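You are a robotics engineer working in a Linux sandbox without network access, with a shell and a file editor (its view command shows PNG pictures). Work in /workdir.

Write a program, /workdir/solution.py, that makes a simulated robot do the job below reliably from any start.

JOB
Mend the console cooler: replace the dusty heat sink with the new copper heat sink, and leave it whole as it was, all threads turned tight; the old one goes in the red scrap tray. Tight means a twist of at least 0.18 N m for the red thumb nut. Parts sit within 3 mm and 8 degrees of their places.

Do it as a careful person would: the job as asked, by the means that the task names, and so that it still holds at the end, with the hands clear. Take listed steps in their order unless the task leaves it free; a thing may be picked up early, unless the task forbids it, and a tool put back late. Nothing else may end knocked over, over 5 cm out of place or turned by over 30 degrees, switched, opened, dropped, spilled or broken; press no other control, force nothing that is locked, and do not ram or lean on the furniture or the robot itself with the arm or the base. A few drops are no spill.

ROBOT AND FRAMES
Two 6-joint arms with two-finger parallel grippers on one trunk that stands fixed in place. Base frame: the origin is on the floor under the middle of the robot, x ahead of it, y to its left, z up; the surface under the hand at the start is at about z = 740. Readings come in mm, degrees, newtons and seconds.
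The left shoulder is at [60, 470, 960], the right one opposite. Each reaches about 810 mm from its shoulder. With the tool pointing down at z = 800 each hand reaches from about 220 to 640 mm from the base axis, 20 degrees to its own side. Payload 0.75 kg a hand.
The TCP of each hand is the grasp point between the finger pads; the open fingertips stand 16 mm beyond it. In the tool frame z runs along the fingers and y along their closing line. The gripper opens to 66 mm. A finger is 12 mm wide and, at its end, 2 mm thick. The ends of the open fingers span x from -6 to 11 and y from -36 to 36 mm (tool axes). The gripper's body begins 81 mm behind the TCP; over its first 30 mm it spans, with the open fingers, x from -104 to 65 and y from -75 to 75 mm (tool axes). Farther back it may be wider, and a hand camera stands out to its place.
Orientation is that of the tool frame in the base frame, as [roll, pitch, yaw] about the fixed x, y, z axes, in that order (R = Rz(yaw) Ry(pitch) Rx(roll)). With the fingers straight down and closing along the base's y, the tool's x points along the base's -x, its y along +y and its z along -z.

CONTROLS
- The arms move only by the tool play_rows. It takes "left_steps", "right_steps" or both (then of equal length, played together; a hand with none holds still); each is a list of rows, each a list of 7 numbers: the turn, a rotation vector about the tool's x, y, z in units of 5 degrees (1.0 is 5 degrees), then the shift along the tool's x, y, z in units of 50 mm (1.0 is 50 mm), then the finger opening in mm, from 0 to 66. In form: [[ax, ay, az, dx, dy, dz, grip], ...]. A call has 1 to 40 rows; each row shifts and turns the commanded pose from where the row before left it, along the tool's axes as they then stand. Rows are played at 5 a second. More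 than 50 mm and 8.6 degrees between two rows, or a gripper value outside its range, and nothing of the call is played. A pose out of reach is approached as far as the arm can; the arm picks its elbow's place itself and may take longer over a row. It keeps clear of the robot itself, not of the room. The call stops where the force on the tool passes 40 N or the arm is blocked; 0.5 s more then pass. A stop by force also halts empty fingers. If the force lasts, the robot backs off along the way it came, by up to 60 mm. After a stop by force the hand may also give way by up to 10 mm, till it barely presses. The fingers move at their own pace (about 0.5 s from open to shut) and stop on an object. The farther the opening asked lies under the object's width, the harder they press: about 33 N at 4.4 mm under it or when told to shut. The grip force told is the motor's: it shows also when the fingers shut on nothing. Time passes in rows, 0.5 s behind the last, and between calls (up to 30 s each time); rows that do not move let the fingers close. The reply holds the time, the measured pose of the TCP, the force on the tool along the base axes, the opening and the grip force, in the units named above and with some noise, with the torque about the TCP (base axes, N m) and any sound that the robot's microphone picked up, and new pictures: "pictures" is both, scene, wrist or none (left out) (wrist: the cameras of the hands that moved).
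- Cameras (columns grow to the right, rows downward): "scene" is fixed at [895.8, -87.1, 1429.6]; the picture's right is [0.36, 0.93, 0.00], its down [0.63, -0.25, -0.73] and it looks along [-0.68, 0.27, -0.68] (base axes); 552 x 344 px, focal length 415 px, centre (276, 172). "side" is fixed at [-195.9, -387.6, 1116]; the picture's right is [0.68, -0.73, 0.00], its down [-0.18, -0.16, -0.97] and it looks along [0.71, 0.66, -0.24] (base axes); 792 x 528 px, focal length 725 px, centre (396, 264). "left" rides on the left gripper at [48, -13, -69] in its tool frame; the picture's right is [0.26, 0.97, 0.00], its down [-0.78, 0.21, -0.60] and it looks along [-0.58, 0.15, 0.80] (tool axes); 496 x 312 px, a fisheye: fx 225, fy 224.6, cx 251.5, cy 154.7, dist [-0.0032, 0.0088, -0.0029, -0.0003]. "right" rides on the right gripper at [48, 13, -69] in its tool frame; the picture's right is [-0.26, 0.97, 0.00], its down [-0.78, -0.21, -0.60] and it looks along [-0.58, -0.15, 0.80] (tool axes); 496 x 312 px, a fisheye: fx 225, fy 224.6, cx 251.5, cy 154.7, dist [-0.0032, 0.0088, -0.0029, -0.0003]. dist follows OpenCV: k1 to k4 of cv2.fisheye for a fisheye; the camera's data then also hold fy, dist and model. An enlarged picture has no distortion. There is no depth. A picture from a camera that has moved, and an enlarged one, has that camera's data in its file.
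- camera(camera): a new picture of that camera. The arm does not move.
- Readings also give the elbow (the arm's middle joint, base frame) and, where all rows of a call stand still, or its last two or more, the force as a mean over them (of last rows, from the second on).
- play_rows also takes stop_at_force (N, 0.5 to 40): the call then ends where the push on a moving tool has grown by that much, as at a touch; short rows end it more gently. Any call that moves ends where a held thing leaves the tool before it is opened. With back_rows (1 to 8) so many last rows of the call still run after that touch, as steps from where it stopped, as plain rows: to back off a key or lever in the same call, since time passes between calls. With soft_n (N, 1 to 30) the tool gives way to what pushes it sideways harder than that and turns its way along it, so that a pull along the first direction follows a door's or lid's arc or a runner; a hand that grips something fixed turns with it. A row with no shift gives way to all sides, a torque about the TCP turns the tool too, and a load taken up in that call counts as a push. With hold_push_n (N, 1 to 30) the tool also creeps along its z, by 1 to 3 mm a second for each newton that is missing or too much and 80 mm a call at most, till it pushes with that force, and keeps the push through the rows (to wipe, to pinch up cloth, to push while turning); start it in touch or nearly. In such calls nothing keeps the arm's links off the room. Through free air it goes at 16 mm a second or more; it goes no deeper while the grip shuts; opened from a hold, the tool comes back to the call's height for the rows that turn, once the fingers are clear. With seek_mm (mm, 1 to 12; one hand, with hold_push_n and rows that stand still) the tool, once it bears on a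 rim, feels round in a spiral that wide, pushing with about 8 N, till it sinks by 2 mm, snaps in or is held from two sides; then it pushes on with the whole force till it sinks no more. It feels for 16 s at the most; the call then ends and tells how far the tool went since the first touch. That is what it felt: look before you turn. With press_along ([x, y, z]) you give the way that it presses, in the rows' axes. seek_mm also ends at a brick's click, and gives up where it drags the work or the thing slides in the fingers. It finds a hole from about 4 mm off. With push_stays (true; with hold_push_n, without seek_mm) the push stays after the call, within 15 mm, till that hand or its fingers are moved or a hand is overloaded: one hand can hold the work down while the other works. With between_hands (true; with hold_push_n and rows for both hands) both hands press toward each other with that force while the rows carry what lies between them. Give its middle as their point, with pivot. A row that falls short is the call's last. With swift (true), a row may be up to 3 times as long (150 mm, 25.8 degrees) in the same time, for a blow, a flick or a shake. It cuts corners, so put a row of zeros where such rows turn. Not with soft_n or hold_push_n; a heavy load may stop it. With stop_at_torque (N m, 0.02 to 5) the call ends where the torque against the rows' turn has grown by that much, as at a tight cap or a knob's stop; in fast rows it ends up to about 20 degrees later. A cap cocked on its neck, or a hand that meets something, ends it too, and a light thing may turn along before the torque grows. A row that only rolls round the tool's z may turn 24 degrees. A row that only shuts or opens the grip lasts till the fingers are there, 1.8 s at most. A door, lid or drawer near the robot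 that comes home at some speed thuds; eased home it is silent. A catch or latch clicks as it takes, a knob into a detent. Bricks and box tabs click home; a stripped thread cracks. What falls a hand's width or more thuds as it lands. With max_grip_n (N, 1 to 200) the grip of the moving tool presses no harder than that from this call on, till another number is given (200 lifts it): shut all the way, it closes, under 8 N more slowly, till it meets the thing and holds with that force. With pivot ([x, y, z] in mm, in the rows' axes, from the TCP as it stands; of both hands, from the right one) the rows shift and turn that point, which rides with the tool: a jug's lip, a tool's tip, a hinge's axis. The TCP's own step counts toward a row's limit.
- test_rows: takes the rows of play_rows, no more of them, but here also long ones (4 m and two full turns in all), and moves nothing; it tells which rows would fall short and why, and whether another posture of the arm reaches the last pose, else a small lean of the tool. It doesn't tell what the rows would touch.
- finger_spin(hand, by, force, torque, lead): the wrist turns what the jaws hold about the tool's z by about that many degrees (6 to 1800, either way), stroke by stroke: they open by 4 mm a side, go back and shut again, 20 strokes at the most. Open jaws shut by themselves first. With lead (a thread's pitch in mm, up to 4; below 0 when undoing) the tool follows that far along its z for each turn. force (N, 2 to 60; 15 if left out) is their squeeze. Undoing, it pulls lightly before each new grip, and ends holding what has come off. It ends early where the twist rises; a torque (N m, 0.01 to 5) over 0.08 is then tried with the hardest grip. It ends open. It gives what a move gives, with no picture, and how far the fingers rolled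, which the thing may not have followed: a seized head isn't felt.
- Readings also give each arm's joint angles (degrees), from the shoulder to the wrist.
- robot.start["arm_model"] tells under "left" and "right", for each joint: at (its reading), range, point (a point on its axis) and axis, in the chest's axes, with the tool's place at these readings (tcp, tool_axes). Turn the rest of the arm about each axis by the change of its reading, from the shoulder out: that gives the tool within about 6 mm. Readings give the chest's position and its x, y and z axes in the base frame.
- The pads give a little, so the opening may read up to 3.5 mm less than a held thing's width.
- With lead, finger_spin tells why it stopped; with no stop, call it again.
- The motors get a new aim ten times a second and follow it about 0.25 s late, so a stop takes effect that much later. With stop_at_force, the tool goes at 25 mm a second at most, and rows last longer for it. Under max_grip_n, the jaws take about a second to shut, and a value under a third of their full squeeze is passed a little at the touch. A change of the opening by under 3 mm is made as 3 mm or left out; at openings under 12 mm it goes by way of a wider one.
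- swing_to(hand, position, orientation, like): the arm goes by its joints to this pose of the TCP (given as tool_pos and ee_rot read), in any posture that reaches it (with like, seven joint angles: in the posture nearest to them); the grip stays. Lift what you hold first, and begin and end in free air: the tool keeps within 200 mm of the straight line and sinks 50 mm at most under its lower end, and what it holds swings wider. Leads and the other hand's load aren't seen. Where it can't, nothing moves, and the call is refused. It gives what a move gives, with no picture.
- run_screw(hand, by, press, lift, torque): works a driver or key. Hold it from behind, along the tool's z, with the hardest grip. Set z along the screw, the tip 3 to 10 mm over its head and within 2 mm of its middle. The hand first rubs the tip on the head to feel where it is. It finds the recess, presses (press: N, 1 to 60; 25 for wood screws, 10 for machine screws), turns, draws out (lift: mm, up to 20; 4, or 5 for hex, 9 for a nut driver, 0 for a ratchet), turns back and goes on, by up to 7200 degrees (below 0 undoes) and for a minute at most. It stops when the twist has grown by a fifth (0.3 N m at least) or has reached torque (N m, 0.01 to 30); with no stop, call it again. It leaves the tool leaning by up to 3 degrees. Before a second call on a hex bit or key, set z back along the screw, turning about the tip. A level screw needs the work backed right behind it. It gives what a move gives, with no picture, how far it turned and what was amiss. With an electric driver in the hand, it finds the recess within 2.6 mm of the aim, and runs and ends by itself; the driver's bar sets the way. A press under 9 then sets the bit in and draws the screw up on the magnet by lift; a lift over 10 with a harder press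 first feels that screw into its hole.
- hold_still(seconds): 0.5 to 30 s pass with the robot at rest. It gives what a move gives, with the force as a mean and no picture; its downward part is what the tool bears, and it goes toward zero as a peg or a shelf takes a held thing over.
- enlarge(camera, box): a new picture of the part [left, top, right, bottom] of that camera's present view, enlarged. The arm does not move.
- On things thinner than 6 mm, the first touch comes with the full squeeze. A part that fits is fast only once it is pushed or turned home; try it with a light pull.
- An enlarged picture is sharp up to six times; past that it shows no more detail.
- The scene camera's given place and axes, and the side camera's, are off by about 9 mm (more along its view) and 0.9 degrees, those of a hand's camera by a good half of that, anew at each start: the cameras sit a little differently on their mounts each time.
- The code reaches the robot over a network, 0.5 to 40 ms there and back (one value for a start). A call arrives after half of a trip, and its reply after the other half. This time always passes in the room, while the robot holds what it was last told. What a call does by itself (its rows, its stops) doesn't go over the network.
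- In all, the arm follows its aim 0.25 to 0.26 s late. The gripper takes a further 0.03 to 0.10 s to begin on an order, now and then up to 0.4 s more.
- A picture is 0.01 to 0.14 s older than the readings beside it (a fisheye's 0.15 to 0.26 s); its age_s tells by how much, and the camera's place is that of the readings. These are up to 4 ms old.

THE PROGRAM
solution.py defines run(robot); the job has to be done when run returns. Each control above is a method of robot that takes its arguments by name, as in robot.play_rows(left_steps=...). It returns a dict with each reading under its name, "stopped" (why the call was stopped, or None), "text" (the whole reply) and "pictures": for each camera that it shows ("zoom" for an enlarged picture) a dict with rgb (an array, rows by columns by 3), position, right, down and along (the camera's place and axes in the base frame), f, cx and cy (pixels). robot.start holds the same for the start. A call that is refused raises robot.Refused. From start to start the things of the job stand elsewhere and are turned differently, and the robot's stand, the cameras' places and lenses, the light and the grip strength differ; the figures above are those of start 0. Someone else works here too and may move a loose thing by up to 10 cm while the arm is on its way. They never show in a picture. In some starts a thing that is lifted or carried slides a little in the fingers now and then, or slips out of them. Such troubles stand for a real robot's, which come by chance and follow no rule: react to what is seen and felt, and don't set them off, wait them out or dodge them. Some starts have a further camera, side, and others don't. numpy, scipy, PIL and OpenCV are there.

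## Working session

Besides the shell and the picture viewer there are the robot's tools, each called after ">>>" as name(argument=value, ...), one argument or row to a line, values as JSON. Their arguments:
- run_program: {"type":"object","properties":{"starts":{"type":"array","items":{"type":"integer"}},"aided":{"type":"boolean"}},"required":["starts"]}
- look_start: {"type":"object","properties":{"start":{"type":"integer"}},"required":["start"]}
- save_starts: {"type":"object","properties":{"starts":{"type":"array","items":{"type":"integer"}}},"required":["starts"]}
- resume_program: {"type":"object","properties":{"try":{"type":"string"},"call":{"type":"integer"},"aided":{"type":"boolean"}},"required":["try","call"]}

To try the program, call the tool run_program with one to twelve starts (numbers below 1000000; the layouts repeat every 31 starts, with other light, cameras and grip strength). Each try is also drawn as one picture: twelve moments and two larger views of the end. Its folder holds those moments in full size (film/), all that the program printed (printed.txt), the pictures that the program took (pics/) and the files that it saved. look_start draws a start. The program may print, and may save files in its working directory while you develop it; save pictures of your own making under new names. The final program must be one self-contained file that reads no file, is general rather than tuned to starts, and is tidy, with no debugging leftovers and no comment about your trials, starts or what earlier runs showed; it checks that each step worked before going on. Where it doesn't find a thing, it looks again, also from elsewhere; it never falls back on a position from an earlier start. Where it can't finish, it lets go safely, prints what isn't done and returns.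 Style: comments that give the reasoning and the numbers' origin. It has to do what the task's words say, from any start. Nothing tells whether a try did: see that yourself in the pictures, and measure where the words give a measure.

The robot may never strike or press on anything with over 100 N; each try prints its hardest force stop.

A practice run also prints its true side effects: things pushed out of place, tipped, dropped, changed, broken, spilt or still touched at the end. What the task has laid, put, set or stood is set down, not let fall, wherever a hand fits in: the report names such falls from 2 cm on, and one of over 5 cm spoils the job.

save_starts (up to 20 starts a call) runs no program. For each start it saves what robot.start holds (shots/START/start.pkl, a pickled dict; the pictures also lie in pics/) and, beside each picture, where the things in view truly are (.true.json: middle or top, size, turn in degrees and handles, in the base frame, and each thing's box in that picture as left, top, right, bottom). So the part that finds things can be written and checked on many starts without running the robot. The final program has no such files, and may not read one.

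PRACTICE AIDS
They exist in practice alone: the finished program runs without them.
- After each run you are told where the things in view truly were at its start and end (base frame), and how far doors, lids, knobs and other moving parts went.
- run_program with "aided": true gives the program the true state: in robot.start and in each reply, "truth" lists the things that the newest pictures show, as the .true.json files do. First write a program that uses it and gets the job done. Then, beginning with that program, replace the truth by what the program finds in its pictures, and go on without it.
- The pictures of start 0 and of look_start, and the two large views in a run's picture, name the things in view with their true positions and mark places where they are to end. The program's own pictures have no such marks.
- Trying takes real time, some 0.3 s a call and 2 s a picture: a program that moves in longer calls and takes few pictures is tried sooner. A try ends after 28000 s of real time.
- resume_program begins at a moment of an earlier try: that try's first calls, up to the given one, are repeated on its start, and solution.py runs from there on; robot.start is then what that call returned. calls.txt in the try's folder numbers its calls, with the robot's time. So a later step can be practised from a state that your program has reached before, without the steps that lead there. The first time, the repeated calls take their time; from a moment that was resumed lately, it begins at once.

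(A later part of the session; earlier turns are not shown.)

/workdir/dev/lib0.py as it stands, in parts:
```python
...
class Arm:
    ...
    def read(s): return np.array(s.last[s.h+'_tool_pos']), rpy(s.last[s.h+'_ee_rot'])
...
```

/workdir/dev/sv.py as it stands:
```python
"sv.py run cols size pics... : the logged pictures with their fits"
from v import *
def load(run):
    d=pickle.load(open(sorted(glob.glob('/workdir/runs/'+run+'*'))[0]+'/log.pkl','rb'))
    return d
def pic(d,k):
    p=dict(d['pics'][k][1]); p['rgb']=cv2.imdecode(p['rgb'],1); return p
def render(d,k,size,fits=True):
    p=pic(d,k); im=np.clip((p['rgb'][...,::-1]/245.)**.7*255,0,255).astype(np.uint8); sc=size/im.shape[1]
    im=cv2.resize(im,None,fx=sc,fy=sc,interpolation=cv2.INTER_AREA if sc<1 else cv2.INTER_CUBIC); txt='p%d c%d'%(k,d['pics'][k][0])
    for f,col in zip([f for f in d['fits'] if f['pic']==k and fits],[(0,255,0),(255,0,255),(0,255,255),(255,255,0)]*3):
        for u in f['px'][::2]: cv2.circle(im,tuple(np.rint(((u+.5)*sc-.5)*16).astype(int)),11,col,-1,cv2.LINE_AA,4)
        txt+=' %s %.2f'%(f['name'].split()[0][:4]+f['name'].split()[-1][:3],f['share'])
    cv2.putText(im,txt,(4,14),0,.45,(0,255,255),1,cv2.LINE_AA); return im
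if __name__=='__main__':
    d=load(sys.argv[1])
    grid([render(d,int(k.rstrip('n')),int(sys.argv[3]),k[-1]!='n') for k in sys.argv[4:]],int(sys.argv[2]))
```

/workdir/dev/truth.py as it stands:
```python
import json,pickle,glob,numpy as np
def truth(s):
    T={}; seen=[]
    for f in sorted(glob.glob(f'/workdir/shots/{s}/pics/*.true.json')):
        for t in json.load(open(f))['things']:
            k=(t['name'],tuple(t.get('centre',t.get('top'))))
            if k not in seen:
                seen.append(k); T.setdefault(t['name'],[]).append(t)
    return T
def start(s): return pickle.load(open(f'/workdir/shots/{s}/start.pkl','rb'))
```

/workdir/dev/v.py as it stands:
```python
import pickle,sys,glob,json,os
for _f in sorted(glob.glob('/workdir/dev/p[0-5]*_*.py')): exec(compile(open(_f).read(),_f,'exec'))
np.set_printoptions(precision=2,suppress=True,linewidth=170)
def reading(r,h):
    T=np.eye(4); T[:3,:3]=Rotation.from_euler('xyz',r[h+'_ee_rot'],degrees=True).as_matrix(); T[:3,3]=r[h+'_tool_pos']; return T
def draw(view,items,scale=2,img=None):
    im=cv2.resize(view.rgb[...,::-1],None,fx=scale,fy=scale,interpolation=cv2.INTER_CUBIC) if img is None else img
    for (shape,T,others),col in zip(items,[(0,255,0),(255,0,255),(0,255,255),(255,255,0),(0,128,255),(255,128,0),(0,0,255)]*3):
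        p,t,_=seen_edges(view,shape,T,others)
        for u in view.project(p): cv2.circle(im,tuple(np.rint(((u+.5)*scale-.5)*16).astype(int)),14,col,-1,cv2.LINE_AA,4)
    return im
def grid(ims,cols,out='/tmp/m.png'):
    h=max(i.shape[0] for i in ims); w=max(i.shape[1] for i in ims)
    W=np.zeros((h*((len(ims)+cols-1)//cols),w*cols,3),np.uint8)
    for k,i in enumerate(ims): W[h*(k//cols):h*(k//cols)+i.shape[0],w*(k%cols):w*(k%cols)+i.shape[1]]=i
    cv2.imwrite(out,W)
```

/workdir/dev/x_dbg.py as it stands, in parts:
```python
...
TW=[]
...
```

```bash
cd /workdir/runs; sed -n '/STEP fit the copper/,/STEP fit the air/p' 035_start5/log.txt | cut -c1-330; echo; sed -n '/STEP fit the copper/,/STEP fit the air/p' 035_start19/log.txt | cut -c1-330;  sed -n '/STEP fit the clamp/,/STEP screw on the first/p' 035_start19/log.txt | cut -c1-330 | grep -v "lift miss"
```

```text
 334   487 STEP fit the copper heat sink
 334   487   plan copper heat sink right lean 0 [ 355. -134.  770.] -133 True
 337   497   fit p49 copper heat sink 0.95 967 moved [-1.9 -0.2  2.1  0.4  0.3  1. ]
 340   500   fit p50 copper heat sink 0.95 967 moved [ 0.1  0.2 -0.1  0.   0.1 -0. ]
 344   504   lower None 2:2.5(-1.3,0.7)4 0:0.3(-1.3,0.8)3
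 346   507   grip 53.8 18.3 [2.0, 0.0, 0.4] [ 273.2 -435.   785.8]
 347   508   lift miss [3.4 0.4 4.4] [1.2, 0.0, -8.4] 53.8
 348   508   lift miss [0.8 0.1 0.8] [-1.5, 0.7, -0.4] 53.8
 349   510    TEXT stopped in row 3 (right hand): the held thing left the tool; the commanded pose is now the measured one ['stopped in row 3 (right hand): the held thing left the tool; the commanded pose is now the measured one']
 349   510   lift miss [ 2.5 -0.1  5.6] [-1.8, 0.4, 0.5] 14.7
 349   510 RECOVER the copper heat sink is not where it was | console 358 -128 801 y-133 t0; copper 278 -435 763 y38 t15; collar 527 -235 750 y-133 t0; fan 282 -522 747 y-73 t0; bar 414 -330 744 y-134 t0; nut 233 -349 759 y149 t0; nut 236 -218 759 y128 t0; dusty  536 -44 772 y62 t0
 351   513   lift miss [ 4.4 -2.2  1.4] [0.4, -0.7, -6.2] 26.9
 355   519   cand p51 copper heat sink [('0.26', 267, -437), ('0.12', 243, -403), ('0.06', 302, -413)]
 357   522   fit p52 copper heat sink 0.94 1023 moved [ 1.8  3.3  7.2 14.6  2.9  4.9]
 357   522   plan copper heat sink right lean 0 [ 355. -134.  770.] -133 True
 360   528   fit p53 copper heat sink 0.23 969 moved [-27.1  10.7  11.1  -1.2   0.7  -0.6]
 360   528 RECOVER the copper heat sink is not where it was | console 358 -128 801 y-133 t0; copper 330 -404 762 y91 t10; collar 527 -235 750 y-133 t0; fan 282 -522 747 y-73 t0; bar 414 -330 744 y-134 t0; nut 233 -349 759 y149 t0; nut 236 -218 759 y128 t0; dusty  536 -44 772 y62 t0
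 361   530   lift miss [ 0.7 -0.4  0.9] [0.0, 0.4, -5.8] 65.9
 365   536   cand p54 copper heat sink [('0.28', 314, -407), ('0.09', 272, -404), ('0.08', 333, -444)]
 367   538   fit p55 copper heat sink 0.83 970 moved [ 2.1 -7.1  5.8  7.9 -6.1 -3.6]
 367   538   plan copper heat sink right lean 6 [ 355. -134.  770.] -133 True
 370   546   fit p56 copper heat sink 0.87 967 moved [-0.3 -0.2 -0.4 -0.2 -0.1 -0. ]
 373   549   fit p57 copper heat sink 0.85 967 moved [ 0.1 -0.1 -0.3  0.2  0.   0. ]
 377   553   lower None 2:1.5(-0.4,-0.3)3 0:0.6(1.2,-0.1)4
 378   555   grip 53.8 17.9 [0.7, 0.2, 0.0] [ 327.2 -404.1  783.9]
 379   556   lift miss [-0.1  0.4 -0.4] [0.3, 0.4, -8.2] 53.8
 380   557   lift miss [-1.1 -0.3 -0.3] [5.8, 1.7, -7.8] 53.8
 381   558   lift miss [ 0.1 -1.9  0.1] [-0.3, -0.1, -8.1] 53.8
 384   564   held p58 copper heat sink 0.90 951 moved [-0.2 -0.5 -0.5 -1.1 -1.3 -0.1]
 384   564   fit p58 console 0.78 553 moved [-0.3  0.2  0.6 -0.   0.   0.1]
 398   576   lower -1.1 6:6.1(-0.2,0.4)2 3:3.8(0.3,0.4)2 1:3.1(0.1,0.3)8 -1:-0.2(0.3,-0.1)2 -3:-0.9(0.6,-0.2)7 -5:-1.1(0.7,-0.0)10 -7:-0.4(0.5,-0.2)-2
 402   580   fit p59 console 0.83 665 moved [ 0.1 -0.  -0.  -0.   0.  -0. ]
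 402   580   fit p59 copper heat sink 0.92 967 moved [-0.7  0.5 -0.2 -0.1  0.2  0.2]
 402   580 STEP fit the air collar

 330   503 STEP fit the copper heat sink
 330   503   plan copper heat sink right lean 21 [400.  87. 771.] -98 True
 348   539 calibrated right [-1.2   0.91 -1.69  1.67  0.44 -1.59] [ 52.46  14.24 -77.28] console [400.38  86.58 751.98] -97.8
 348   539   plan copper heat sink right lean 18 [400.  87. 771.] -98 True
 351   548   fit p55 copper heat sink 0.65 895 moved [ 3.1  1.9  0.8 -8.5 -0.1 -4.1]
 354   551   fit p56 copper heat sink 0.62 893 moved [ 0.4 -0.6 -0.2 -0.5  0.3  0.1]
 358   556   lower 8.8 2:8.8(4.0,0.7)2 0:8.5(4.2,0.5)1
 358   556 RECOVER the copper heat sink is not where it was | console 386 87 801 y-97 t0; copper 529 -214 766 y83 t23; collar 391 423 750 y0 t0; fan 343 275 759 y0 t0; bar 537 440 744 y15 t0; nut 553 258 747 y-34 t0; nut 618 399 747 y-171 t0; dusty  452 293 772 y-14 t0; tray 453 292 766 y-90 t0
 359   557   lift miss [-1.2  1.2 -4.8] [1.1, 1.3, -6.4] 66.0
 363   566   cand p57 copper heat sink [('0.23', 529, -216), ('0.08', 489, -204), ('0.06', 525, -258)]
 365   569   fit p58 copper heat sink 0.95 1023 moved [ -0.9  -1.7  -0.5 -13.1 -20.3  97.1]
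 365   569   plan copper heat sink right lean 18 [400.  87. 771.] -98 True
 368   579   fit p59 copper heat sink 0.91 894 moved [ 3.7 -0.9 -2.4 -0.1 -0.4  0.5]
 371   582   fit p60 copper heat sink 0.90 893 moved [-0.7  0.7  0.2  0.2  0.4  0.1]
 375   586   lower None 2:1.5(-0.7,0.0)-5 0:2.6(0.9,-0.1)2
 378   589   grip 53.6 17.9 [12.1, 4.3, 0.1] [ 542.7 -224.6  786.5]
 379   590   lift miss [-2.4 -1.  -1.8] [1.5, 2.1, -2.8] 53.6
 380   591   lift miss [-1.8 -0.8 -4.2] [-2.7, -1.2, -5.6] 53.6
 381   592   lift miss [-2.2 -0.5 -3.6] [16.1, 4.8, -6.6] 53.6
 384   598   held p61 copper heat sink 0.94 871 moved [ 0.1 -0.1 -1.1 -0.1  0.4 -0.7]
 384   598   fit p61 console 0.87 651 moved [ 1.4 -0.  -1.5  0.   0.   0. ]
 395   609   lower 4.4 6:5.5(0.1,-0.0)-1 3:4.8(0.5,0.8)-1 1:4.4(0.8,1.0)5 -1:4.3(0.5,0.7)-2
 396   610   lift miss [-0.7 -1.6 -7.2] [6.5, 8.9, -7.1] 53.6
 398   611   held p62 copper heat sink 0.95 871 moved [-0.1  0.   0.1  0.   0.2  0.1]
 398   611   fit p62 console 0.84 618 moved [-0.5  0.2  0.6  0.   0.   0.1]
 410   622   lower 3.8 6:4.1(0.4,-0.5)1 3:3.7(-0.1,0.3)-3 1:3.8(0.5,0.4)0 -1:3.8(0.6,0.6)5 -3:4.1(0.6,0.6)-2
 411   624   lift miss [-0.6 -0.9 -7.5] [2.8, 5.8, -8.0] 53.6
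 413   625   held p63 copper heat sink 0.95 873 moved [-0.1 -0.   0.1 -0.   0.1  0.1]
 413   625   fit p63 console 0.84 604 moved [ 0.1 -0.2  0.1  0.   0.  -0.1]
 424   636   lower 4.6 6:6.8(1.1,0.6)0 3:6.3(0.8,1.0)-4 1:6.7(1.4,1.7)-2 -1:4.2(1.4,2.3)-3 -3:4.6(0.6,3.1)-2 -5:4.6(0.6,3.1)-4
 425   637   lift miss [-0.3 -0.5 -3.9] [2.3, 2.2, -7.2] 53.6
 427   638   held p64 copper heat sink 0.95 873 moved [-0.1 -0.   0.  -0.   0.2  0. ]
 427   638   fit p64 console 0.86 621 moved [ 0.   0.1 -0.  -0.  -0.   0. ]
 434   645   lower 4.6 6:8.3(0.1,-0.1)-5 3:7.2(-0.2,1.0)1 1:4.6(-0.7,0.2)7 -1:4.7(-0.8,0.2)-2
 435   646   lift miss [ 0.   1.3 -0.3] [8.8, 15.3, -6.0] 53.6
 437   647   held p65 copper heat sink 0.94 873 moved [ 0.  -0.  -0.  -0.1 -0.  -0. ]
 437   647   fit p65 console 0.86 635 moved [ 0.2  0.1 -0.2  0.1  0.  -0. ]
 445   655   lower 4.8 6:7.2(-0.6,0.4)0 3:6.2(1.3,0.8)1 1:4.8(1.6,1.1)5 -1:9.5(2.0,1.9)-2
 446   656   lift miss [ 0.3  0.9 -1.3] [5.7, 10.3, -6.3] 53.6
 448   657   held p66 copper heat sink 0.94 871 moved [ 0.2  0.  -0.   0.  -0.4 -0. ]
 448   657   fit p66 console 0.86 617 moved [-0.1 -0.2  0.3 -0.  -0.   0. ]
 458   668   lower -1.3 6:7.2(-0.6,-0.1)1 3:5.6(0.1,1.1)1 1:4.2(0.4,0.5)2 -1:1.1(0.8,-0.1)1 -3:-1.2(1.0,0.1)4 -5:-1.3(1.2,0.2)8 -7:-1.2(1.4,0.1)-2
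 462   672   fit p67 console 0.87 763 moved [-0.4 -0.1  0.1 -0.   0.   0. ]
 462   672   fit p67 copper heat sink 0.94 891 moved [ 0.9 -0.1 -1.6 -0.   0.1  0.1]
 462   672 STEP fit the air collar
 543   765 STEP fit the clamp bar
 543   765   plan clamp bar left lean 0 [400.  87. 830.] -98 True
 546   773   fit p76 clamp bar 0.95 289 moved [-0.   0.7 -0.3  4.5  0.1 -0.2]
 549   776   fit p77 clamp bar 0.93 283 moved [-0.2  0.9 -0.7  6.8 -1.1 -0.2]
 549   776 RECOVER the clamp bar cannot be gripped as planned | console 386 87 801 y-97 t0; copper 391 87 787 y83 t0; collar 392 86 813 y-97 t0; fan 391 86 822 y-97 t0; bar 537 440 744 y15 t0; nut 553 258 747 y-34 t0; nut 618 399 747 y-171 t0; dusty  452 293 772 y-15 t0; tray 453 292 766 y-90 t0
 551   780 RECOVER the clamp bar is not where it was | console 386 87 801 y-97 t0; copper 391 87 787 y83 t0; collar 392 86 813 y-97 t0; fan 391 86 822 y-97 t0; bar 537 440 744 y15 t0; nut 553 258 747 y-34 t0; nut 618 399 747 y-171 t0; dusty  452 293 772 y-15 t0; tray 453 292 766 y-90 t0
 556   787   cand p78 clamp bar [('0.72', 543, 440), ('0.56', 558, 443), ('0.56', 528, 436)]
 558   790   fit p79 clamp bar 0.95 316 moved [ 4.3 -0.9 -2.2 -0.3 -1.3  1.3]
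 558   790   plan clamp bar left lean 0 [400.  87. 830.] -98 True
 561   794   fit p80 clamp bar 0.95 300 moved [-1.1  0.4  0.6  4.   1.1 -0.2]
 564   797   fit p81 clamp bar 0.93 282 moved [ 0.4  0.9 -0.5  4.5 -0.4  0. ]
 568   801   lower None 2:2.2(-0.3,-0.9)3 0:-0.1(-1.0,-0.0)3
 569   803   grip 15.3 20.8 [0.0, 0.7, -0.6] [549.8 441.1 757.2]
 575   814   held p82 clamp bar 0.75 169 moved [ 0.3  0.1  0.3 -0.4  0.  -0.1]
 575   814   fit p82 console 0.90 378 moved [-0.3  0.1  0.3 -0.2 -0.1  0. ]
 593   830   lower -0.9 21:21.7(0.3,-0.2)2 19:19.8(0.2,-0.1)2 17:16.6(0.0,-0.0)2 15:15.1(0.6,-0.5)3 13:13.0(0.7,-0.3)4 7:6.1(0.1,-0.0)1 3:2.6(-0.3,0.4)2 1:-0.1(-0.3,0.2)1 -1:-0.2(-0.2,0.2)2 -3:-0.4(0.1,-0.2)4 -5:-0.9(0.4,-0.2)7 -7:-1.0(0.3,-0.2)-2
 597   833   fit p83 console 0.86 447 moved [ 0.7 -0.  -0.3  0.2  0.   0. ]
 597   833   fit p83 clamp bar 0.89 297 moved [-0.7  1.3 -0.2  4.2 -0.   0.3]
 597   833   plan clamp bar left lean 0 [400.  86. 830.] -98 True
 600   836   fit p84 clamp bar 0.91 300 moved [-0.4  0.4 -0.7  4.1 -0.6 -0.1]
 603   838   fit p85 clamp bar 0.80 300 moved [ 2.1  1.5 -1.5  5.2 -1.1 -0.2]
 603   838 RECOVER the clamp bar cannot be gripped as planned | console 386 87 801 y-97 t0; copper 391 87 787 y83 t0; collar 392 86 813 y-97 t0; fan 391 86 822 y-97 t0; bar 391 87 834 y-97 t0; nut 553 258 747 y-34 t0; nut 618 399 747 y-171 t0; dusty  452 293 772 y-15 t0; tray 453 292 766 y-90 t0
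 605   841 RECOVER the clamp bar is not where it was | console 386 87 801 y-97 t0; copper 391 87 787 y83 t0; collar 392 86 813 y-97 t0; fan 391 86 822 y-97 t0; bar 391 87 834 y-97 t0; nut 553 258 747 y-34 t0; nut 618 399 747 y-171 t0; dusty  452 293 772 y-15 t0; tray 453 292 766 y-90 t0
 608   846   cand p86 clamp bar [('0.68', 400, 87), ('0.66', 590, -104), ('0.61', 298, 44), ('0.58', 298, 27)]
 610   849   fit p87 clamp bar 0.91 303 moved [-0.3 -0.6  1.4  0.5 -2.1  1.3]
 610   849   plan clamp bar left lean 0 [400.  86. 830.] -98 True
 613   853   fit p88 clamp bar 0.94 295 moved [ 0.5  0.3 -2.   3.8 -1.5 -0.5]
 616   856   fit p89 clamp bar 0.87 294 moved [-0.2  1.  -0.2  5.1 -0.3 -0. ]
 620   860   lower None 2:2.5(0.5,0.0)2 0:-0.3(-0.4,-0.4)4
 621   861   grip 15.1 18.4 [6.0, -6.6, 0.1] [399.2  83.9 848.3]
 629   870   held p90 clamp bar 0.88 166 moved [-0.  -0.1  1.5 -0.6  1.   0.3]
 629   870   fit p90 console 0.90 360 moved [-0.5  0.2  0.1 -0.1 -0.   0. ]
 644   884   lower -0.1 21:20.6(0.3,1.0)3 19:18.0(-1.1,0.4)-0 17:16.4(-0.3,-0.4)3 15:14.1(-0.4,0.2)0 13:12.5(-1.1,0.3)-0 7:6.3(0.0,0.1)3 3:2.2(0.1,0.2)4 1:0.9(-0.1,0.2)3 -1:0.1(-0.1,0.2)6 -3:-0.1(0.1,-0.1)8 -5:-0.2(0.1,-0.2)-1
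 648   888   fit p91 console 0.87 441 moved [0.2 0.  0.  0.2 0.1 0. ]
 648   888   fit p91 clamp bar 0.89 300 moved [-0.9  1.7 -0.3  4.2 -0.1  0.1]
 648   888   plan clamp bar left lean 0 [401.  87. 830.] -98 True
 651   890   fit p92 clamp bar 0.92 292 moved [-0.   0.7 -1.   4.2 -0.2 -0.1]
 654   892   fit p93 clamp bar 0.82 288 moved [-0.5  1.  -1.5  4.3 -0.9 -0.1]
 654   892 RECOVER the clamp bar cannot be gripped as planned | console 386 87 801 y-97 t0; copper 391 87 787 y83 t0; collar 392 86 813 y-97 t0; fan 392 86 822 y-98 t0; bar 392 87 834 y-97 t0; nut 553 258 747 y-34 t0; nut 618 399 747 y-171 t0; dusty  452 293 772 y-15 t0; tray 453 292 766 y-90 t0
 656   895 RECOVER the clamp bar is not where it was | console 386 87 801 y-97 t0; copper 391 87 787 y83 t0; collar 392 86 813 y-97 t0; fan 392 86 822 y-98 t0; bar 392 87 834 y-97 t0; nut 553 258 747 y-34 t0; nut 618 399 747 y-171 t0; dusty  452 293 772 y-15 t0; tray 453 292 766 y-90 t0
 661   903   cand p94 clamp bar [('0.70', 400, 87), ('0.67', 592, -106), ('0.62', 297, 43), ('0.59', 297, 27)]
 663   906   fit p95 clamp bar 0.91 314 moved [ 0.4 -0.   1.6  0.5 -2.3  1.1]
 663   906   plan clamp bar left lean 0 [401.  87. 830.] -98 True
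 666   910   fit p96 clamp bar 0.94 300 moved [ 0.8  0.8 -2.3  3.9 -1.7 -0.4]
 669   912   fit p97 clamp bar 0.88 287 moved [ 0.2  0.9 -0.4  4.9 -0.  -0. ]
 673   916   lower None 2:2.4(1.2,-0.3)1 0:-0.2(0.5,0.9)1
 674   918   grip 15.3 20.4 [-0.6, -0.2, -0.9] [399.8  84.3 847.9]
 682   926   held p98 clamp bar 0.74 167 moved [ 0.9 -0.2  1.4 -0.8  1.2  0.3]
 682   926   fit p98 console 0.90 362 moved [-0.2  0.1  0.  -0.2 -0.1 -0.1]
 698   942   lower -0.1 21:20.6(0.4,-0.0)3 19:18.6(0.1,0.4)1 17:16.9(-0.3,0.5)2 15:16.0(0.1,0.1)2 13:14.6(0.1,-0.0)4 7:8.8(0.0,-0.9)5 3:4.5(0.2,-1.2)4 1:0.8(-0.1,-0.4)2 -1:0.1(0.2,-0.3)7 -3:0.1(0.1,-0.3)5 -5:-0.1(0.2,-0.5)10 -7:-0.1(-0.1,-0.2)-2
 702   945   fit p99 console 0.87 439 moved [ 0.4 -0.2 -0.1  0.1  0.1  0. ]
 702   945   fit p99 clamp bar 0.90 300 moved [-0.6  1.3 -0.3  4.  -0.2 -0.1]
 702   945 STEP screw on the first thumb nut
```

```bash
cd /workdir/runs; sed -n '/STEP put the dusty/,$p' 035_start30/log.txt | cut -c1-380 | head -40; grep -n "plan" 035_start*/log.txt | grep -v "lean 0" | cut -c1-130
```

```text
 303   448 STEP put the dusty heat sink in the tray
 303   448   plan dusty heat sink right lean 45 [582.  47. 755.] -126 True
 307   464   fit p44 console 0.74 586 moved [ 2.1  0.6 -0.2  0.  -0.3 -0.4]
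 311   469   lower None 2:2.2(0.6,-0.2)2 0:-0.1(-0.9,0.8)3
 312   471   grip 53.5 18.1 [-1.0, -0.5, -1.4] [ 409.6 -132.5  808.9]
 313   472   lift miss [-0.6 -0.2 -2.9] [0.1, 0.1, -3.2] 53.5
 314   473   lift miss [-1.  -1.2 -5.4] [7.7, 6.0, -8.6] 53.8
 315   474   lift miss [-2.6 -0.9 -6.3] [6.4, 3.2, -8.3] 53.5
 316   475   lift miss [ 0.6 -0.6 -4. ] [0.7, -0.2, -7.5] 53.5
 319   481   held p45 dusty heat sink 0.89 938 moved [  5.8  -0.   -1.3  -0.1 -13.1   0.1]
 321   482   fit p46 scrap tray 0.86 59 moved [-0.9 -0.1  0.7 -0.2  1.2 -0.2]
 322   484 RECOVER the right arm was stopped: None | console 404 -121 801 y-114 t0; copper 354 -320 768 y79 t0; collar 296 -481 750 y159 t0; fan 476 -303 747 y-36 t0; bar 546 -213 744 y-126 t0; nut 424 -364 747 y128 t0; nut 257 -318 759 y121 t0; dusty  579 41 797 y-127 t15; tray 595 49 766 y-126 t0
 323   486   lift miss [-3.  -1.8  1.8] [11.4, 7.9, -9.4] 53.5
 324   488   plan dusty heat sink right lean 58 [498. 111. 752.] -141 False
 327   494   held p47 dusty heat sink 0.95 937 moved [-4.8 -0.3 -2.9 -0.  -1.7 -0.1]
 330   498   lower 52.2 37:52.2(3.5,2.1)4 29:51.6(3.5,1.8)-6
 330   498 RECOVER the dusty heat sink did not land where the ground should be | console 404 -121 801 y-114 t0; copper 354 -320 768 y79 t0; collar 296 -481 750 y159 t0; fan 476 -303 747 y-36 t0; bar 546 -213 744 y-126 t0; nut 424 -364 747 y128 t0; nut 257 -318 759 y121 t0; dusty  496 111 828 y-141 t21; tray 595 49 766 y-126 t0
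 331   500   lift miss [ 0.6 -1.9  2.9] [8.2, 12.7, -12.1] 53.5
 332   502 RECOVER there is no place for the dusty heat sink | console 404 -121 801 y-114 t0; copper 354 -320 768 y79 t0; collar 296 -481 750 y159 t0; fan 476 -303 747 y-36 t0; bar 546 -213 744 y-126 t0; nut 424 -364 747 y128 t0; nut 257 -318 759 y121 t0; dusty  498 109 885 y-142 t22; tray 595 49 766 y-126 t0
 332   502 RECOVER there is no place for the dusty heat sink | console 404 -121 801 y-114 t0; copper 354 -320 768 y79 t0; collar 296 -481 750 y159 t0; fan 476 -303 747 y-36 t0; bar 546 -213 744 y-126 t0; nut 424 -364 747 y128 t0; nut 257 -318 759 y121 t0; dusty  498 109 885 y-142 t22; tray 595 49 766 y-126 t0
 332   502 RECOVER there is no place for the dusty heat sink | console 404 -121 801 y-114 t0; copper 354 -320 768 y79 t0; collar 296 -481 750 y159 t0; fan 476 -303 747 y-36 t0; bar 546 -213 744 y-126 t0; nut 424 -364 747 y128 t0; nut 257 -318 759 y121 t0; dusty  498 109 885 y-142 t22; tray 595 49 766 y-126 t0
 332   502 RECOVER there is no place for the dusty heat sink | console 404 -121 801 y-114 t0; copper 354 -320 768 y79 t0; collar 296 -481 750 y159 t0; fan 476 -303 747 y-36 t0; bar 546 -213 744 y-126 t0; nut 424 -364 747 y128 t0; nut 257 -318 759 y121 t0; dusty  498 109 885 y-142 t22; tray 595 49 766 y-126 t0
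 332   502 RECOVER there is no place for the dusty heat sink | console 404 -121 801 y-114 t0; copper 354 -320 768 y79 t0; collar 296 -481 750 y159 t0; fan 476 -303 747 y-36 t0; bar 546 -213 744 y-126 t0; nut 424 -364 747 y128 t0; nut 257 -318 759 y121 t0; dusty  498 109 885 y-142 t22; tray 595 49 766 y-126 t0
 332   502 RECOVER there is no place for the dusty heat sink | console 404 -121 801 y-114 t0; copper 354 -320 768 y79 t0; collar 296 -481 750 y159 t0; fan 476 -303 747 y-36 t0; bar 546 -213 744 y-126 t0; nut 424 -364 747 y128 t0; nut 257 -318 759 y121 t0; dusty  498 109 885 y-142 t22; tray 595 49 766 y-126 t0
 332   502 RECOVER there is no place for the dusty heat sink | console 404 -121 801 y-114 t0; copper 354 -320 768 y79 t0; collar 296 -481 750 y159 t0; fan 476 -303 747 y-36 t0; bar 546 -213 744 y-126 t0; nut 424 -364 747 y128 t0; nut 257 -318 759 y121 t0; dusty  498 109 885 y-142 t22; tray 595 49 766 y-126 t0
 332   502 Traceback (most recent call last):
  File "solution.py", line 1891, in run
    say('STEP',name); W.persist(*step)
                      ~~~~~~~~~^^^^^^^
  File "solution.py", line 1549, in persist
    raise trouble or Trouble('ten attempts did not do it')
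  File "solution.py", line 1545, in persist
    if attempt(*details):
       ~~~~~~~^^^^^^^^^^
  File "solution.py", line 1724, in scrap
    return self.move_once(self.dusty, self.tray_places)
           ~~~~~~~~~~~~~~^^^^^^^^^^^^^^^^^^^^^^^^^^^^^^
  File "solution.py", line 1510, in move_once
    arm, grasp, place, last = self.plan(thing, goals and goals())
                              ~~~~~~~~~^^^^^^^^^^^^^^^^^^^^^^^^^^
035_start1/log.txt:149: 292   446   plan dusty heat sink right lean 30 [574.  -4. 755.] -138 True
035_start1/log.txt:379:    arm, grasp, place, last = self.plan(thing, goals and goals())
035_start1/log.txt:381:  File "solution.py", line 1825, in plan_
035_start1/log.txt:382:    o=_plan(W,t,g); say('  plan',t.name,o[0].side,'lean %.0f'%(180-tilt_of(o[1])),o[2][:3,3].round(),'%.0f'
035_start1/log.txt:383:  File "solution.py", line 1330, in plan
035_start11/log.txt:276: 608   841   plan second thumb nut right lean 6 [363. -36. 839.] -14 True
035_start11/log.txt:277: 609   848   plan second thumb nut right lean 6 [363. -36. 839.] -14 True
035_start18/log.txt:95: 175   284   plan second thumb nut left lean 12 [621. 272. 740.] -0 True
035_start18/log.txt:121: 221   351   plan second thumb nut left lean 12 [621. 272. 740.] -0 True
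035_start18/log.txt:184: 376   547   plan copper heat sink right lean 27 [458.  53. 771.] 93 True
035_start18/log.txt:186: 394   584   plan copper heat sink right lean 27 [458.  53. 771.] 93 True
035_start18/log.txt:250: 573   787   plan clamp bar left lean 3 [458.  53. 830.] -87 True
035_start18/log.txt:327: 742   986   plan second thumb nut left lean 9 [460.   8. 839.] -26 True
035_start19/log.txt:163: 330   503   plan copper heat sink right lean 21 [400.  87. 771.] -98 True
035_start19/log.txt:165: 348   539   plan copper heat sink right lean 18 [400.  87. 771.] -98 True
035_start19/log.txt:173: 365   569   plan copper heat sink right lean 18 [400.  87. 771.] -98 True
035_start19/log.txt:239: 549   776 RECOVER the clamp bar cannot be gripped as planned | console 386 87 801 y-97 t0; copper 391 87 
035_start19/log.txt:261: 603   838 RECOVER the clamp bar cannot be gripped as planned | console 386 87 801 y-97 t0; copper 391 87 
035_start19/log.txt:284: 654   892 RECOVER the clamp bar cannot be gripped as planned | console 386 87 801 y-97 t0; copper 391 87 
035_start19/log.txt:306: 702   945   plan first thumb nut left lean 21 [407. 134. 839.] 22 True
035_start19/log.txt:355: 792  1082   plan second thumb nut left lean 12 [394.  41. 839.] -157 True
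035_start25/log.txt:27:  73   124   plan first thumb nut right lean 3 [ 409. -332.  740.] 136 True
035_start25/log.txt:133:    arm, grasp, place, last = self.plan(thing, goals and goals())
035_start25/log.txt:135:  File "solution.py", line 1825, in plan_
035_start25/log.txt:136:    o=_plan(W,t,g); say('  plan',t.name,o[0].side,'lean %.0f'%(180-tilt_of(o[1])),o[2][:3,3].round(),'%.0f
035_start25/log.txt:137:  File "solution.py", line 1330, in plan
035_start30/log.txt:148: 303   448   plan dusty heat sink right lean 45 [582.  47. 755.] -126 True
035_start30/log.txt:160: 324   488   plan dusty heat sink right lean 58 [498. 111. 752.] -141 False
035_start30/log.txt:185:    arm, grasp, place, last = self.plan(thing, goals and goals())
035_start30/log.txt:187:  File "solution.py", line 1825, in plan_
035_start30/log.txt:188:    o=_plan(W,t,g); say('  plan',t.name,o[0].side,'lean %.0f'%(180-tilt_of(o[1])),o[2][:3,3].round(),'%.0f
035_start30/log.txt:189:  File "solution.py", line 1330, in plan
035_start5/log.txt:149: 297   446   plan dusty heat sink right lean 9 [520. -45. 758.] 62 True
035_start5/log.txt:183: 367   538   plan copper heat sink right lean 6 [ 355. -134.  770.] -133 True
035_start5/log.txt:288: 603   833   plan second thumb nut right lean 9 [ 322. -169.  839.] 47 True
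```

View /workdir/runs/035_start30/film.png

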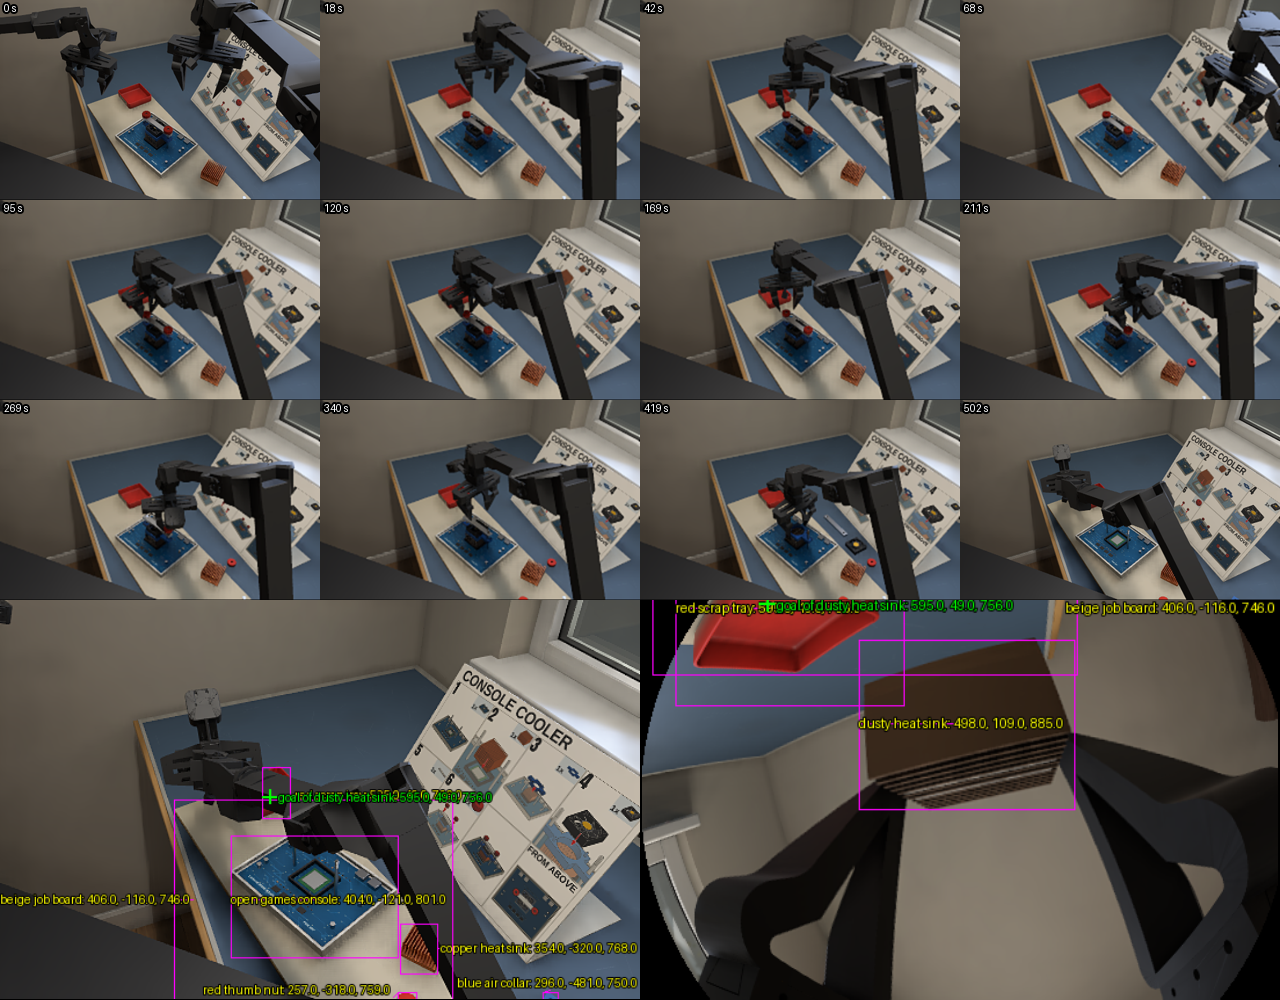

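```bash
cd /workdir/dev; cat > st.py <<'E'
"st.py runprefix...: share statistics and nut lift forces"
import sys,glob,re,collections,numpy as np
S=collections.defaultdict(list); N=[]; TW=[]
for d in sorted(sum([glob.glob('/workdir/runs/'+a+'*') for a in sys.argv[1:]],[])):
    try: L=open(d+'/log.txt').read().split('\n')
    except: continue
    step=''
    for i,l in enumerate(L):
        if 'STEP' in l: step=l.split('STEP')[1]
        m=re.search(r'(fit|held) p\d+ (.*?) (\d\.\d\d) (\d+)',l)
        if m: S[m[1]+' '+m[2].replace('first ','').replace('second ','')].append(float(m[3]))
        if 'lifted' in l:
            r=[re.findall(r'-?\d+\.\d*',x.split('miss')[1]) for x in L[i-3:i-1] if 'miss' in x]
            N.append(d.split('start')[1]+':'+'/'.join(x[2]+'mm'+x[5]+'N' for x in r))
for k,v in sorted(S.items()):
    v=np.sort(v); print('%-24s'%k,len(v),'low',v[:8],'med',np.median(v))
print(*N,sep='  ')
E
python3 st.py 035_start1 035_start2 035_start5 035_start30; cat g22.py; grep -h "twist" ../runs/035*/log.txt | cut -c12-200
```

```text
fit air collar           18 low [0.68 0.68 0.73 0.73 0.75 0.76 0.76 0.77] med 0.79
fit clamp bar            66 low [0.48 0.57 0.61 0.62 0.72 0.74 0.74 0.75] med 0.83
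fit console              444 low [0.48 0.58 0.6  0.62 0.65 0.69 0.71 0.72] med 0.87
fit copper heat sink     41 low [0.23 0.32 0.32 0.35 0.43 0.51 0.62 0.65] med 0.87
fit dusty heat sink      11 low [0.71 0.73 0.77 0.81 0.81 0.85 0.86 0.87] med 0.85
fit fan                  18 low [0.72 0.74 0.75 0.78 0.82 0.84 0.85 0.85] med 0.855
fit job board            9 low [0.4  0.55 0.61 0.61 0.79 0.89 0.89 0.91] med 0.79
fit scrap tray           26 low [0.81 0.82 0.84 0.86 0.86 0.86 0.87 0.87] med 0.895
fit thumb nut            276 low [0.   0.17 0.19 0.2  0.2  0.2  0.2  0.2 ] med 0.61
held air collar          17 low [0.71 0.72 0.72 0.72 0.73 0.73 0.73 0.73] med 0.76
held clamp bar           34 low [0.7  0.73 0.74 0.74 0.74 0.74 0.74 0.75] med 0.77
held copper heat sink    13 low [0.8  0.83 0.84 0.84 0.84 0.9  0.93 0.94] med 0.93
held dusty heat sink     8 low [0.7  0.75 0.79 0.81 0.83 0.84 0.89 0.95] med 0.8200000000000001
held fan                 13 low [0.72 0.75 0.78 0.78 0.8  0.81 0.82 0.84] med 0.82
held thumb nut           25 low [0.58 0.6  0.62 0.62 0.63 0.65 0.65 0.65] med 0.67
1:-1.6mm-5.8N/-1.8mm-4.8N  1:-0.7mm-6.3N/-1.1mm-5.4N  11:-1.mm-5.5N/0.9mm-3.9N  11:1.mm-3.4N/-2.mm-5.6N  11:3.6mm-2.7N/0.7mm-5.1N  18:2.8mm-4.1N/-2.4mm-1.2N  18:-2.8mm-10.4N/-5.9mm-10.5N  18:-1.4mm-5.1N/-2.4mm-5.0N  19:0.3mm-6.0N/0.7mm-6.9N  19:1.5mm-3.7N/-2.2mm-1.1N  2:0.9mm-4.1N/-0.9mm-5.3N  2:1.6mm-1.1N/-2.mm-3.6N  25:-2.9mm-11.2N/-6.3mm-12.6N  25:-2.2mm-9.1N/-5.1mm-10.9N  30:-2.7mm-4.0N/-1.8mm-5.3N  30:-0.9mm-6.3N/-1.1mm-5.7N  5:-1.9mm-4.5N/-0.9mm-6.4N  5:-0.4mm-5.6N/0.3mm-7.0N
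"offline: plans for all layouts, with the bare map drawn from the truth"
from v import *
from truth import *
import time
for f in ('p6_arm.py','p7_eyes.py','p8_plan.py'): exec(compile(open(f).read(),f,'exec'))
class R: pass
def world(s):
    T=truth(s); r=R(); r.start=start(s); W=Planner(r)
    def P(n,z): t=T[n][0]; return pose((*t['centre'][:2],z),(0,0,t['yaw']))
    W.board.T=P('beige job board',740); W.place(W.console,P('clamp bar',752)); W.tray.T=P('red scrap tray',752); W.copper.T=P('copper heat sink',752)
    cu=T['copper heat sink'][0]
    if cu['tilt']>3: W.copper.T=shift(*cu['centre'])@rot_z(yaw_of(W.board.T))@rot_x(-cu['tilt'])@rot_z(cu['yaw']-yaw_of(W.board.T))@shift(z=-16)
    W.leaflet=(P('console cooler leaflet',740) if 'console cooler leaflet' in T else W.board.T@shift(0,290))@shift(0,-96); W.fixtures.append((leaflet_shape(),W.leaflet))
    x,y=np.meshgrid(W.xs,W.ys); p=apply(W.board.T,np.stack([x,y,0*x],-1)); l=apply(inv(W.leaflet),p)
    edge=np.abs(np.maximum(np.abs(x)-310,np.abs(y)-120))<6
    W.bare=~edge&(p[...,0]>200)&~((l[...,1]>-5)&(np.abs(l[...,0])<225))&(x<400)
    for t,m in ((W.console,12),(W.tray,12),(W.copper,14)): W.bare&=~(np.abs(apply(inv(t.T),p)[...,:2])<t.size[:2]/2+m).all(-1)
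    W.arm=min(W.arms,key=lambda a:norm(SHOULDER[a.side]-W.console.T[:3,3])); W.arm.calibrated=True
    for a in W.arms: a.mount[:3,3]=(46,a.mount[1,3],-60)
    return W
def show(W,t,goals):
    out=''
    for k in range(3):
        try: arm,g,P,fin=W.plan(t,goals() if goals else None)
        except Trouble: return out+'FAIL'
        lean=180-tilt_of(g); b=apply(inv(W.board.T),P[:3,3]); 
        out+='%s%d'%(arm.side[0],round(lean))+('' if goals and fin else '(%d,%d)'%(b[0],b[1]))+('' if fin else '>')
        if W.clearance(arm,t.T@g,t)<2 or W.clearance(arm,P@g,t)<2: out+='!'
        t.T=P; t.seated=False; W.arm=arm; arm.calibrated=True
        if fin: return out
    return out+"LOOP"
if __name__=='__main__':
  for s in map(int,sys.argv[1:] or range(31)):
    W=world(s); t0=time.time(); o=[]
    for t in (W.collar,W.dusty,W.bar,W.fan,*W.nuts):
        try: t.spot=next(W.parking(W.arm,t,grasp_of(t,0,0),2))
        except StopIteration: o.append('nospot '+t.name)
    for t in (*W.nuts,W.bar,W.fan,W.collar): o.append(show(W,t,None))
    o.append('| tray '+show(W,W.dusty,W.tray_places)); W.dusty.spot=None
    o.append('| cu '+show(W,W.copper,lambda:W.seats(W.copper))+' |')
    for t in (W.collar,W.fan,W.bar,*W.nuts): o.append(show(W,t,lambda:W.seats(t)))
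    print(s,' '.join(o),'%.0fs'%(time.time()-t0),flush=True)
  twist second thumb nut -164:0.00 -161:0.03 -158:0.04 -146:0.04 -134:0.06 -122:0.02 -110:0.02 -98:0.03
  twist first thumb nut -163:0.01 -160:-0.02 -157:-0.03 -145:-0.00 -133:0.01 -121:0.02 -109:0.01 -97:0.04
  twist second thumb nut -163:0.03 -160:0.01 -157:0.01 -145:0.05 -133:0.06 -121:0.05 -109:0.01 -97:0.01
  twist first thumb nut -163:-0.04 -161:0.04 -157:0.04 -146:0.03 -134:0.04 -122:0.01 -110:0.02 -98:0.01
  twist second thumb nut -163:0.02 -160:-0.02 -157:0.01 -146:0.04 -134:0.08 -122:0.04 -110:0.04 -98:0.04
  twist first thumb nut -163:-0.01 -161:0.03 -157:-0.03 -146:0.04 -134:0.02 -122:0.03 -110:0.04 -98:0.05
  twist second thumb nut -163:0.02 -160:0.02 -157:0.01 -145:0.02 -133:0.04 -121:0.04 -109:0.02 -97:0.04
  twist first thumb nut -163:-0.02 -161:0.02 -157:-0.01 -146:0.03 -134:0.02 -122:0.02 -110:0.02 -98:0.04
  twist second thumb nut -163:0.00 -161:0.04 -158:0.02 -147:0.20 -142:0.23 -136:0.27 -130:0.33
  twist first thumb nut -163:0.03 -160:-0.02 -157:0.01 -146:0.17 -140:0.11 -135:0.21 -129:0.20 -123:0.26 -117:0.31
  twist second thumb nut -163:0.05 -161:0.05 -158:0.04 -148:0.40
  twist second thumb nut -163:0.07 -160:0.06 -157:0.07 -147:0.24 -141:0.22 -135:0.30 -130:0.34 -124:0.38
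  twist first thumb nut -163:0.04 -160:0.06 -157:0.05 -146:0.13 -134:0.18 -128:0.22 -122:0.18 -116:0.20 -110:0.25 -105:0.28
  twist second thumb nut -163:0.07 -160:0.07 -157:0.09 -148:0.43
  twist first thumb nut -163:0.09 -160:0.06 -157:0.06 -147:0.28 -141:0.31 -135:0.32 -129:0.37
  twist second thumb nut -164:0.06 -160:0.04 -157:0.08 -148:0.37
  twist second thumb nut -164:0.06 -161:0.06 -157:0.04 -146:0.09 -134:0.07 -122:0.10 -110:0.13 -104:0.09
  twist first thumb nut -163:0.05 -160:0.10 -157:0.08 -146:0.08 -134:0.08 -122:0.19 -116:0.17 -111:0.20 -105:0.24
  twist second thumb nut -163:0.07 -160:0.05 -157:0.08 -146:0.15 -140:0.17 -134:0.18 -128:0.20 -123:0.24 -117:0.28 -111:0.32 -105:0.37
  twist first thumb nut -163:0.06 -160:0.07 -157:0.09 -147:0.23 -142:0.38
  twist second thumb nut -163:0.04 -160:0.08 -157:0.07 -146:0.17 -141:0.37
  twist second thumb nut -164:0.04 -161:0.05 -158:0.07 -146:0.10 -134:0.12 -122:0.09 -111:0.12 -99:0.12
  twist first thumb nut -163:-0.04 -160:-0.03 -157:0.01 -145:0.02 -134:0.08 -128:0.10 -122:0.13 -116:0.17 -111:0.27
  twist second thumb nut -163:0.08 -160:0.07 -157:0.07 -146:0.14 -134:0.14 -122:0.16 -116:0.15 -104:0.21
  twist first thumb nut -164:0.02 -160:0.01 -157:-0.00 -148:0.36
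  twist second thumb nut -164:0.07 -161:0.08 -158:0.08 -147:0.20 -141:0.20 -135:0.23 -129:0.22 -123:0.23 -117:0.26 -112:0.30 -106:0.30
  twist first thumb nut -163:0.02 -160:-0.00 -157:0.00 -148:0.41
  twist second thumb nut -163:0.08 -160:0.11 -157:0.09 -148:0.40
  twist first thumb nut -163:0.02 -160:0.05 -157:0.03 -148:0.51
  twist second thumb nut -163:0.05 -161:0.09 -158:0.10 -147:0.23 -141:0.25 -135:0.17 -128:0.07 -118:0.28 -112:0.22 -105:0.28
  twist first thumb nut -163:0.01 -160:0.01 -157:0.04 -148:0.43
  twist second thumb nut -164:0.08 -161:0.02 -158:0.11 -148:0.29 -142:0.30 -136:0.37
  twist first thumb nut -163:0.04 -160:0.06 -157:0.05 -148:0.37
```

```bash
cd /workdir/dev; grep -n "copper" ../runs/035_start19/log.txt | head -8 | cut -c1-200;  grep -n "board" ../runs/035_start*/log.txt | grep -v RECOVER| cut -c9-150; cat g24.py | head -30; cat v.py | head -30
```

```text
10:  35    58   cand p11 copper heat sink [('0.06', 460, 331), ('0.05', 407, 303), ('0.05', 212, 562)]
11:  38    62   cand p12 copper heat sink [('0.08', 818, 149), ('0.05', 512, 276), ('0.04', 461, 234)]
12:  41    67   cand p13 copper heat sink [('0.21', 518, -206), ('0.11', 560, -209), ('0.07', 537, -169)]
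13:  43    69   fit p14 copper heat sink 0.51 1023 moved [  3.4   5.4   3.5  -7.1 -12.3 102.1]
162: 330   503 STEP fit the copper heat sink
163: 330   503   plan copper heat sink right lean 21 [400.  87. 771.] -98 True
165: 348   539   plan copper heat sink right lean 18 [400.  87. 771.] -98 True
166: 351   548   fit p55 copper heat sink 0.65 895 moved [ 3.1  1.9  0.8 -8.5 -0.1 -4.1]
035_start1/log.txt:6:  29    48   cand p9 job board [('0.32', 355, -130), ('0.26', 658, -535), ('0.24', 469, -322)]
035_start1/log.txt:7:  29    48   fit p9 job board 0.61 150 moved [-0.9  1.  -2.1 -0.7 -0.8  0. ]
035_start11/log.txt:6:  29    48   cand p9 job board [('0.33', 385, 22), ('0.30', 589, -67), ('0.22', 370, -160)]
035_start11/log.txt:7:  29    48   fit p9 job board 0.91 131 moved [-4.2 -1.  -2.9  0.9 -0.3  0.1]
035_start18/log.txt:6:  30    49   cand p9 job board [('0.37', 460, 53), ('0.27', 673, 104), ('0.23', 460, 251)]
035_start18/log.txt:7:  30    49   fit p9 job board 0.89 124 moved [ 0.7 -0.5 -2.5  0.4  0.2 -0.5]
035_start19/log.txt:6:  30    49   cand p9 job board [('0.36', 409, 49), ('0.29', 691, 127), ('0.23', 724, 301)]
035_start19/log.txt:7:  30    49   fit p9 job board 0.89 112 moved [-0.8  0.2 -2.8  0.5  0.2 -0.2]
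035_start2/log.txt:6:  30    50   cand p9 job board [('0.36', 379, 5), ('0.28', 622, 110), ('0.25', 394, 200)]
035_start2/log.txt:7:  30    50   fit p9 job board 0.95 120 moved [-1.3 -0.5 -2.   0.5  0.   0.9]
035_start25/log.txt:6:  29    49   cand p9 job board [('0.27', 337, -175), ('0.23', 169, -232), ('0.18', -4, -166)]
035_start25/log.txt:7:  29    49   fit p9 job board 0.61 135 moved [-1.6 -0.3 -1.6 -1.7  0.1  0.7]
035_start30/log.txt:6:  29    48   cand p9 job board [('0.38', 413, -115), ('0.29', 695, -289), ('0.27', 833, -439)]
035_start30/log.txt:7:  29    48   fit p9 job board 0.79 135 moved [-1.3  1.3 -2.6  0.6 -0.  -0.1]
035_start5/log.txt:6:  29    48   cand p9 job board [('0.30', 545, -284), ('0.29', 314, -185), ('0.27', 605, -497)]
035_start5/log.txt:7:  29    48   fit p9 job board 0.40 153 moved [-5.4  6.2 -2.2 -0.9  0.6  1.2]
035_start5/log.txt:8:  29    48   fit p9 job board 0.55 132 moved [ 0.5 -0.7 -3.9 -0.1  0.   0.1]
from sv import *
import sys
for run,ks in (('034_start2',(1,12)),('034_start1',(1,)),('019',(1,))):
    d=load(run)
    for k in ks:
        v=View(pic(d,k)); v.pose=v.told
        for z in (21.4,18.2):
            t=make_things()[1]; t.size[2]=z
            span=np.arange(-240,240,3.)
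            print(run,k,z,[('%.2f'%s,int(T[0,3]),int(T[1,3]),int(yaw_of(T))) for s,T in TopView(v,shift(380,0,BOARD+z),span,span).matches(t)])
import pickle,sys,glob,json,os
for _f in sorted(glob.glob('/workdir/dev/p[0-5]*_*.py')): exec(compile(open(_f).read(),_f,'exec'))
np.set_printoptions(precision=2,suppress=True,linewidth=170)
def reading(r,h):
    T=np.eye(4); T[:3,:3]=Rotation.from_euler('xyz',r[h+'_ee_rot'],degrees=True).as_matrix(); T[:3,3]=r[h+'_tool_pos']; return T
def draw(view,items,scale=2,img=None):
    im=cv2.resize(view.rgb[...,::-1],None,fx=scale,fy=scale,interpolation=cv2.INTER_CUBIC) if img is None else img
    for (shape,T,others),col in zip(items,[(0,255,0),(255,0,255),(0,255,255),(255,255,0),(0,128,255),(255,128,0),(0,0,255)]*3):
        p,t,_=seen_edges(view,shape,T,others)
        for u in view.project(p): cv2.circle(im,tuple(np.rint(((u+.5)*scale-.5)*16).astype(int)),14,col,-1,cv2.LINE_AA,4)
    return im
def grid(ims,cols,out='/tmp/m.png'):
    h=max(i.shape[0] for i in ims); w=max(i.shape[1] for i in ims)
    W=np.zeros((h*((len(ims)+cols-1)//cols),w*cols,3),np.uint8)
    for k,i in enumerate(ims): W[h*(k//cols):h*(k//cols)+i.shape[0],w*(k%cols):w*(k%cols)+i.shape[1]]=i
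    cv2.imwrite(out,W)
```

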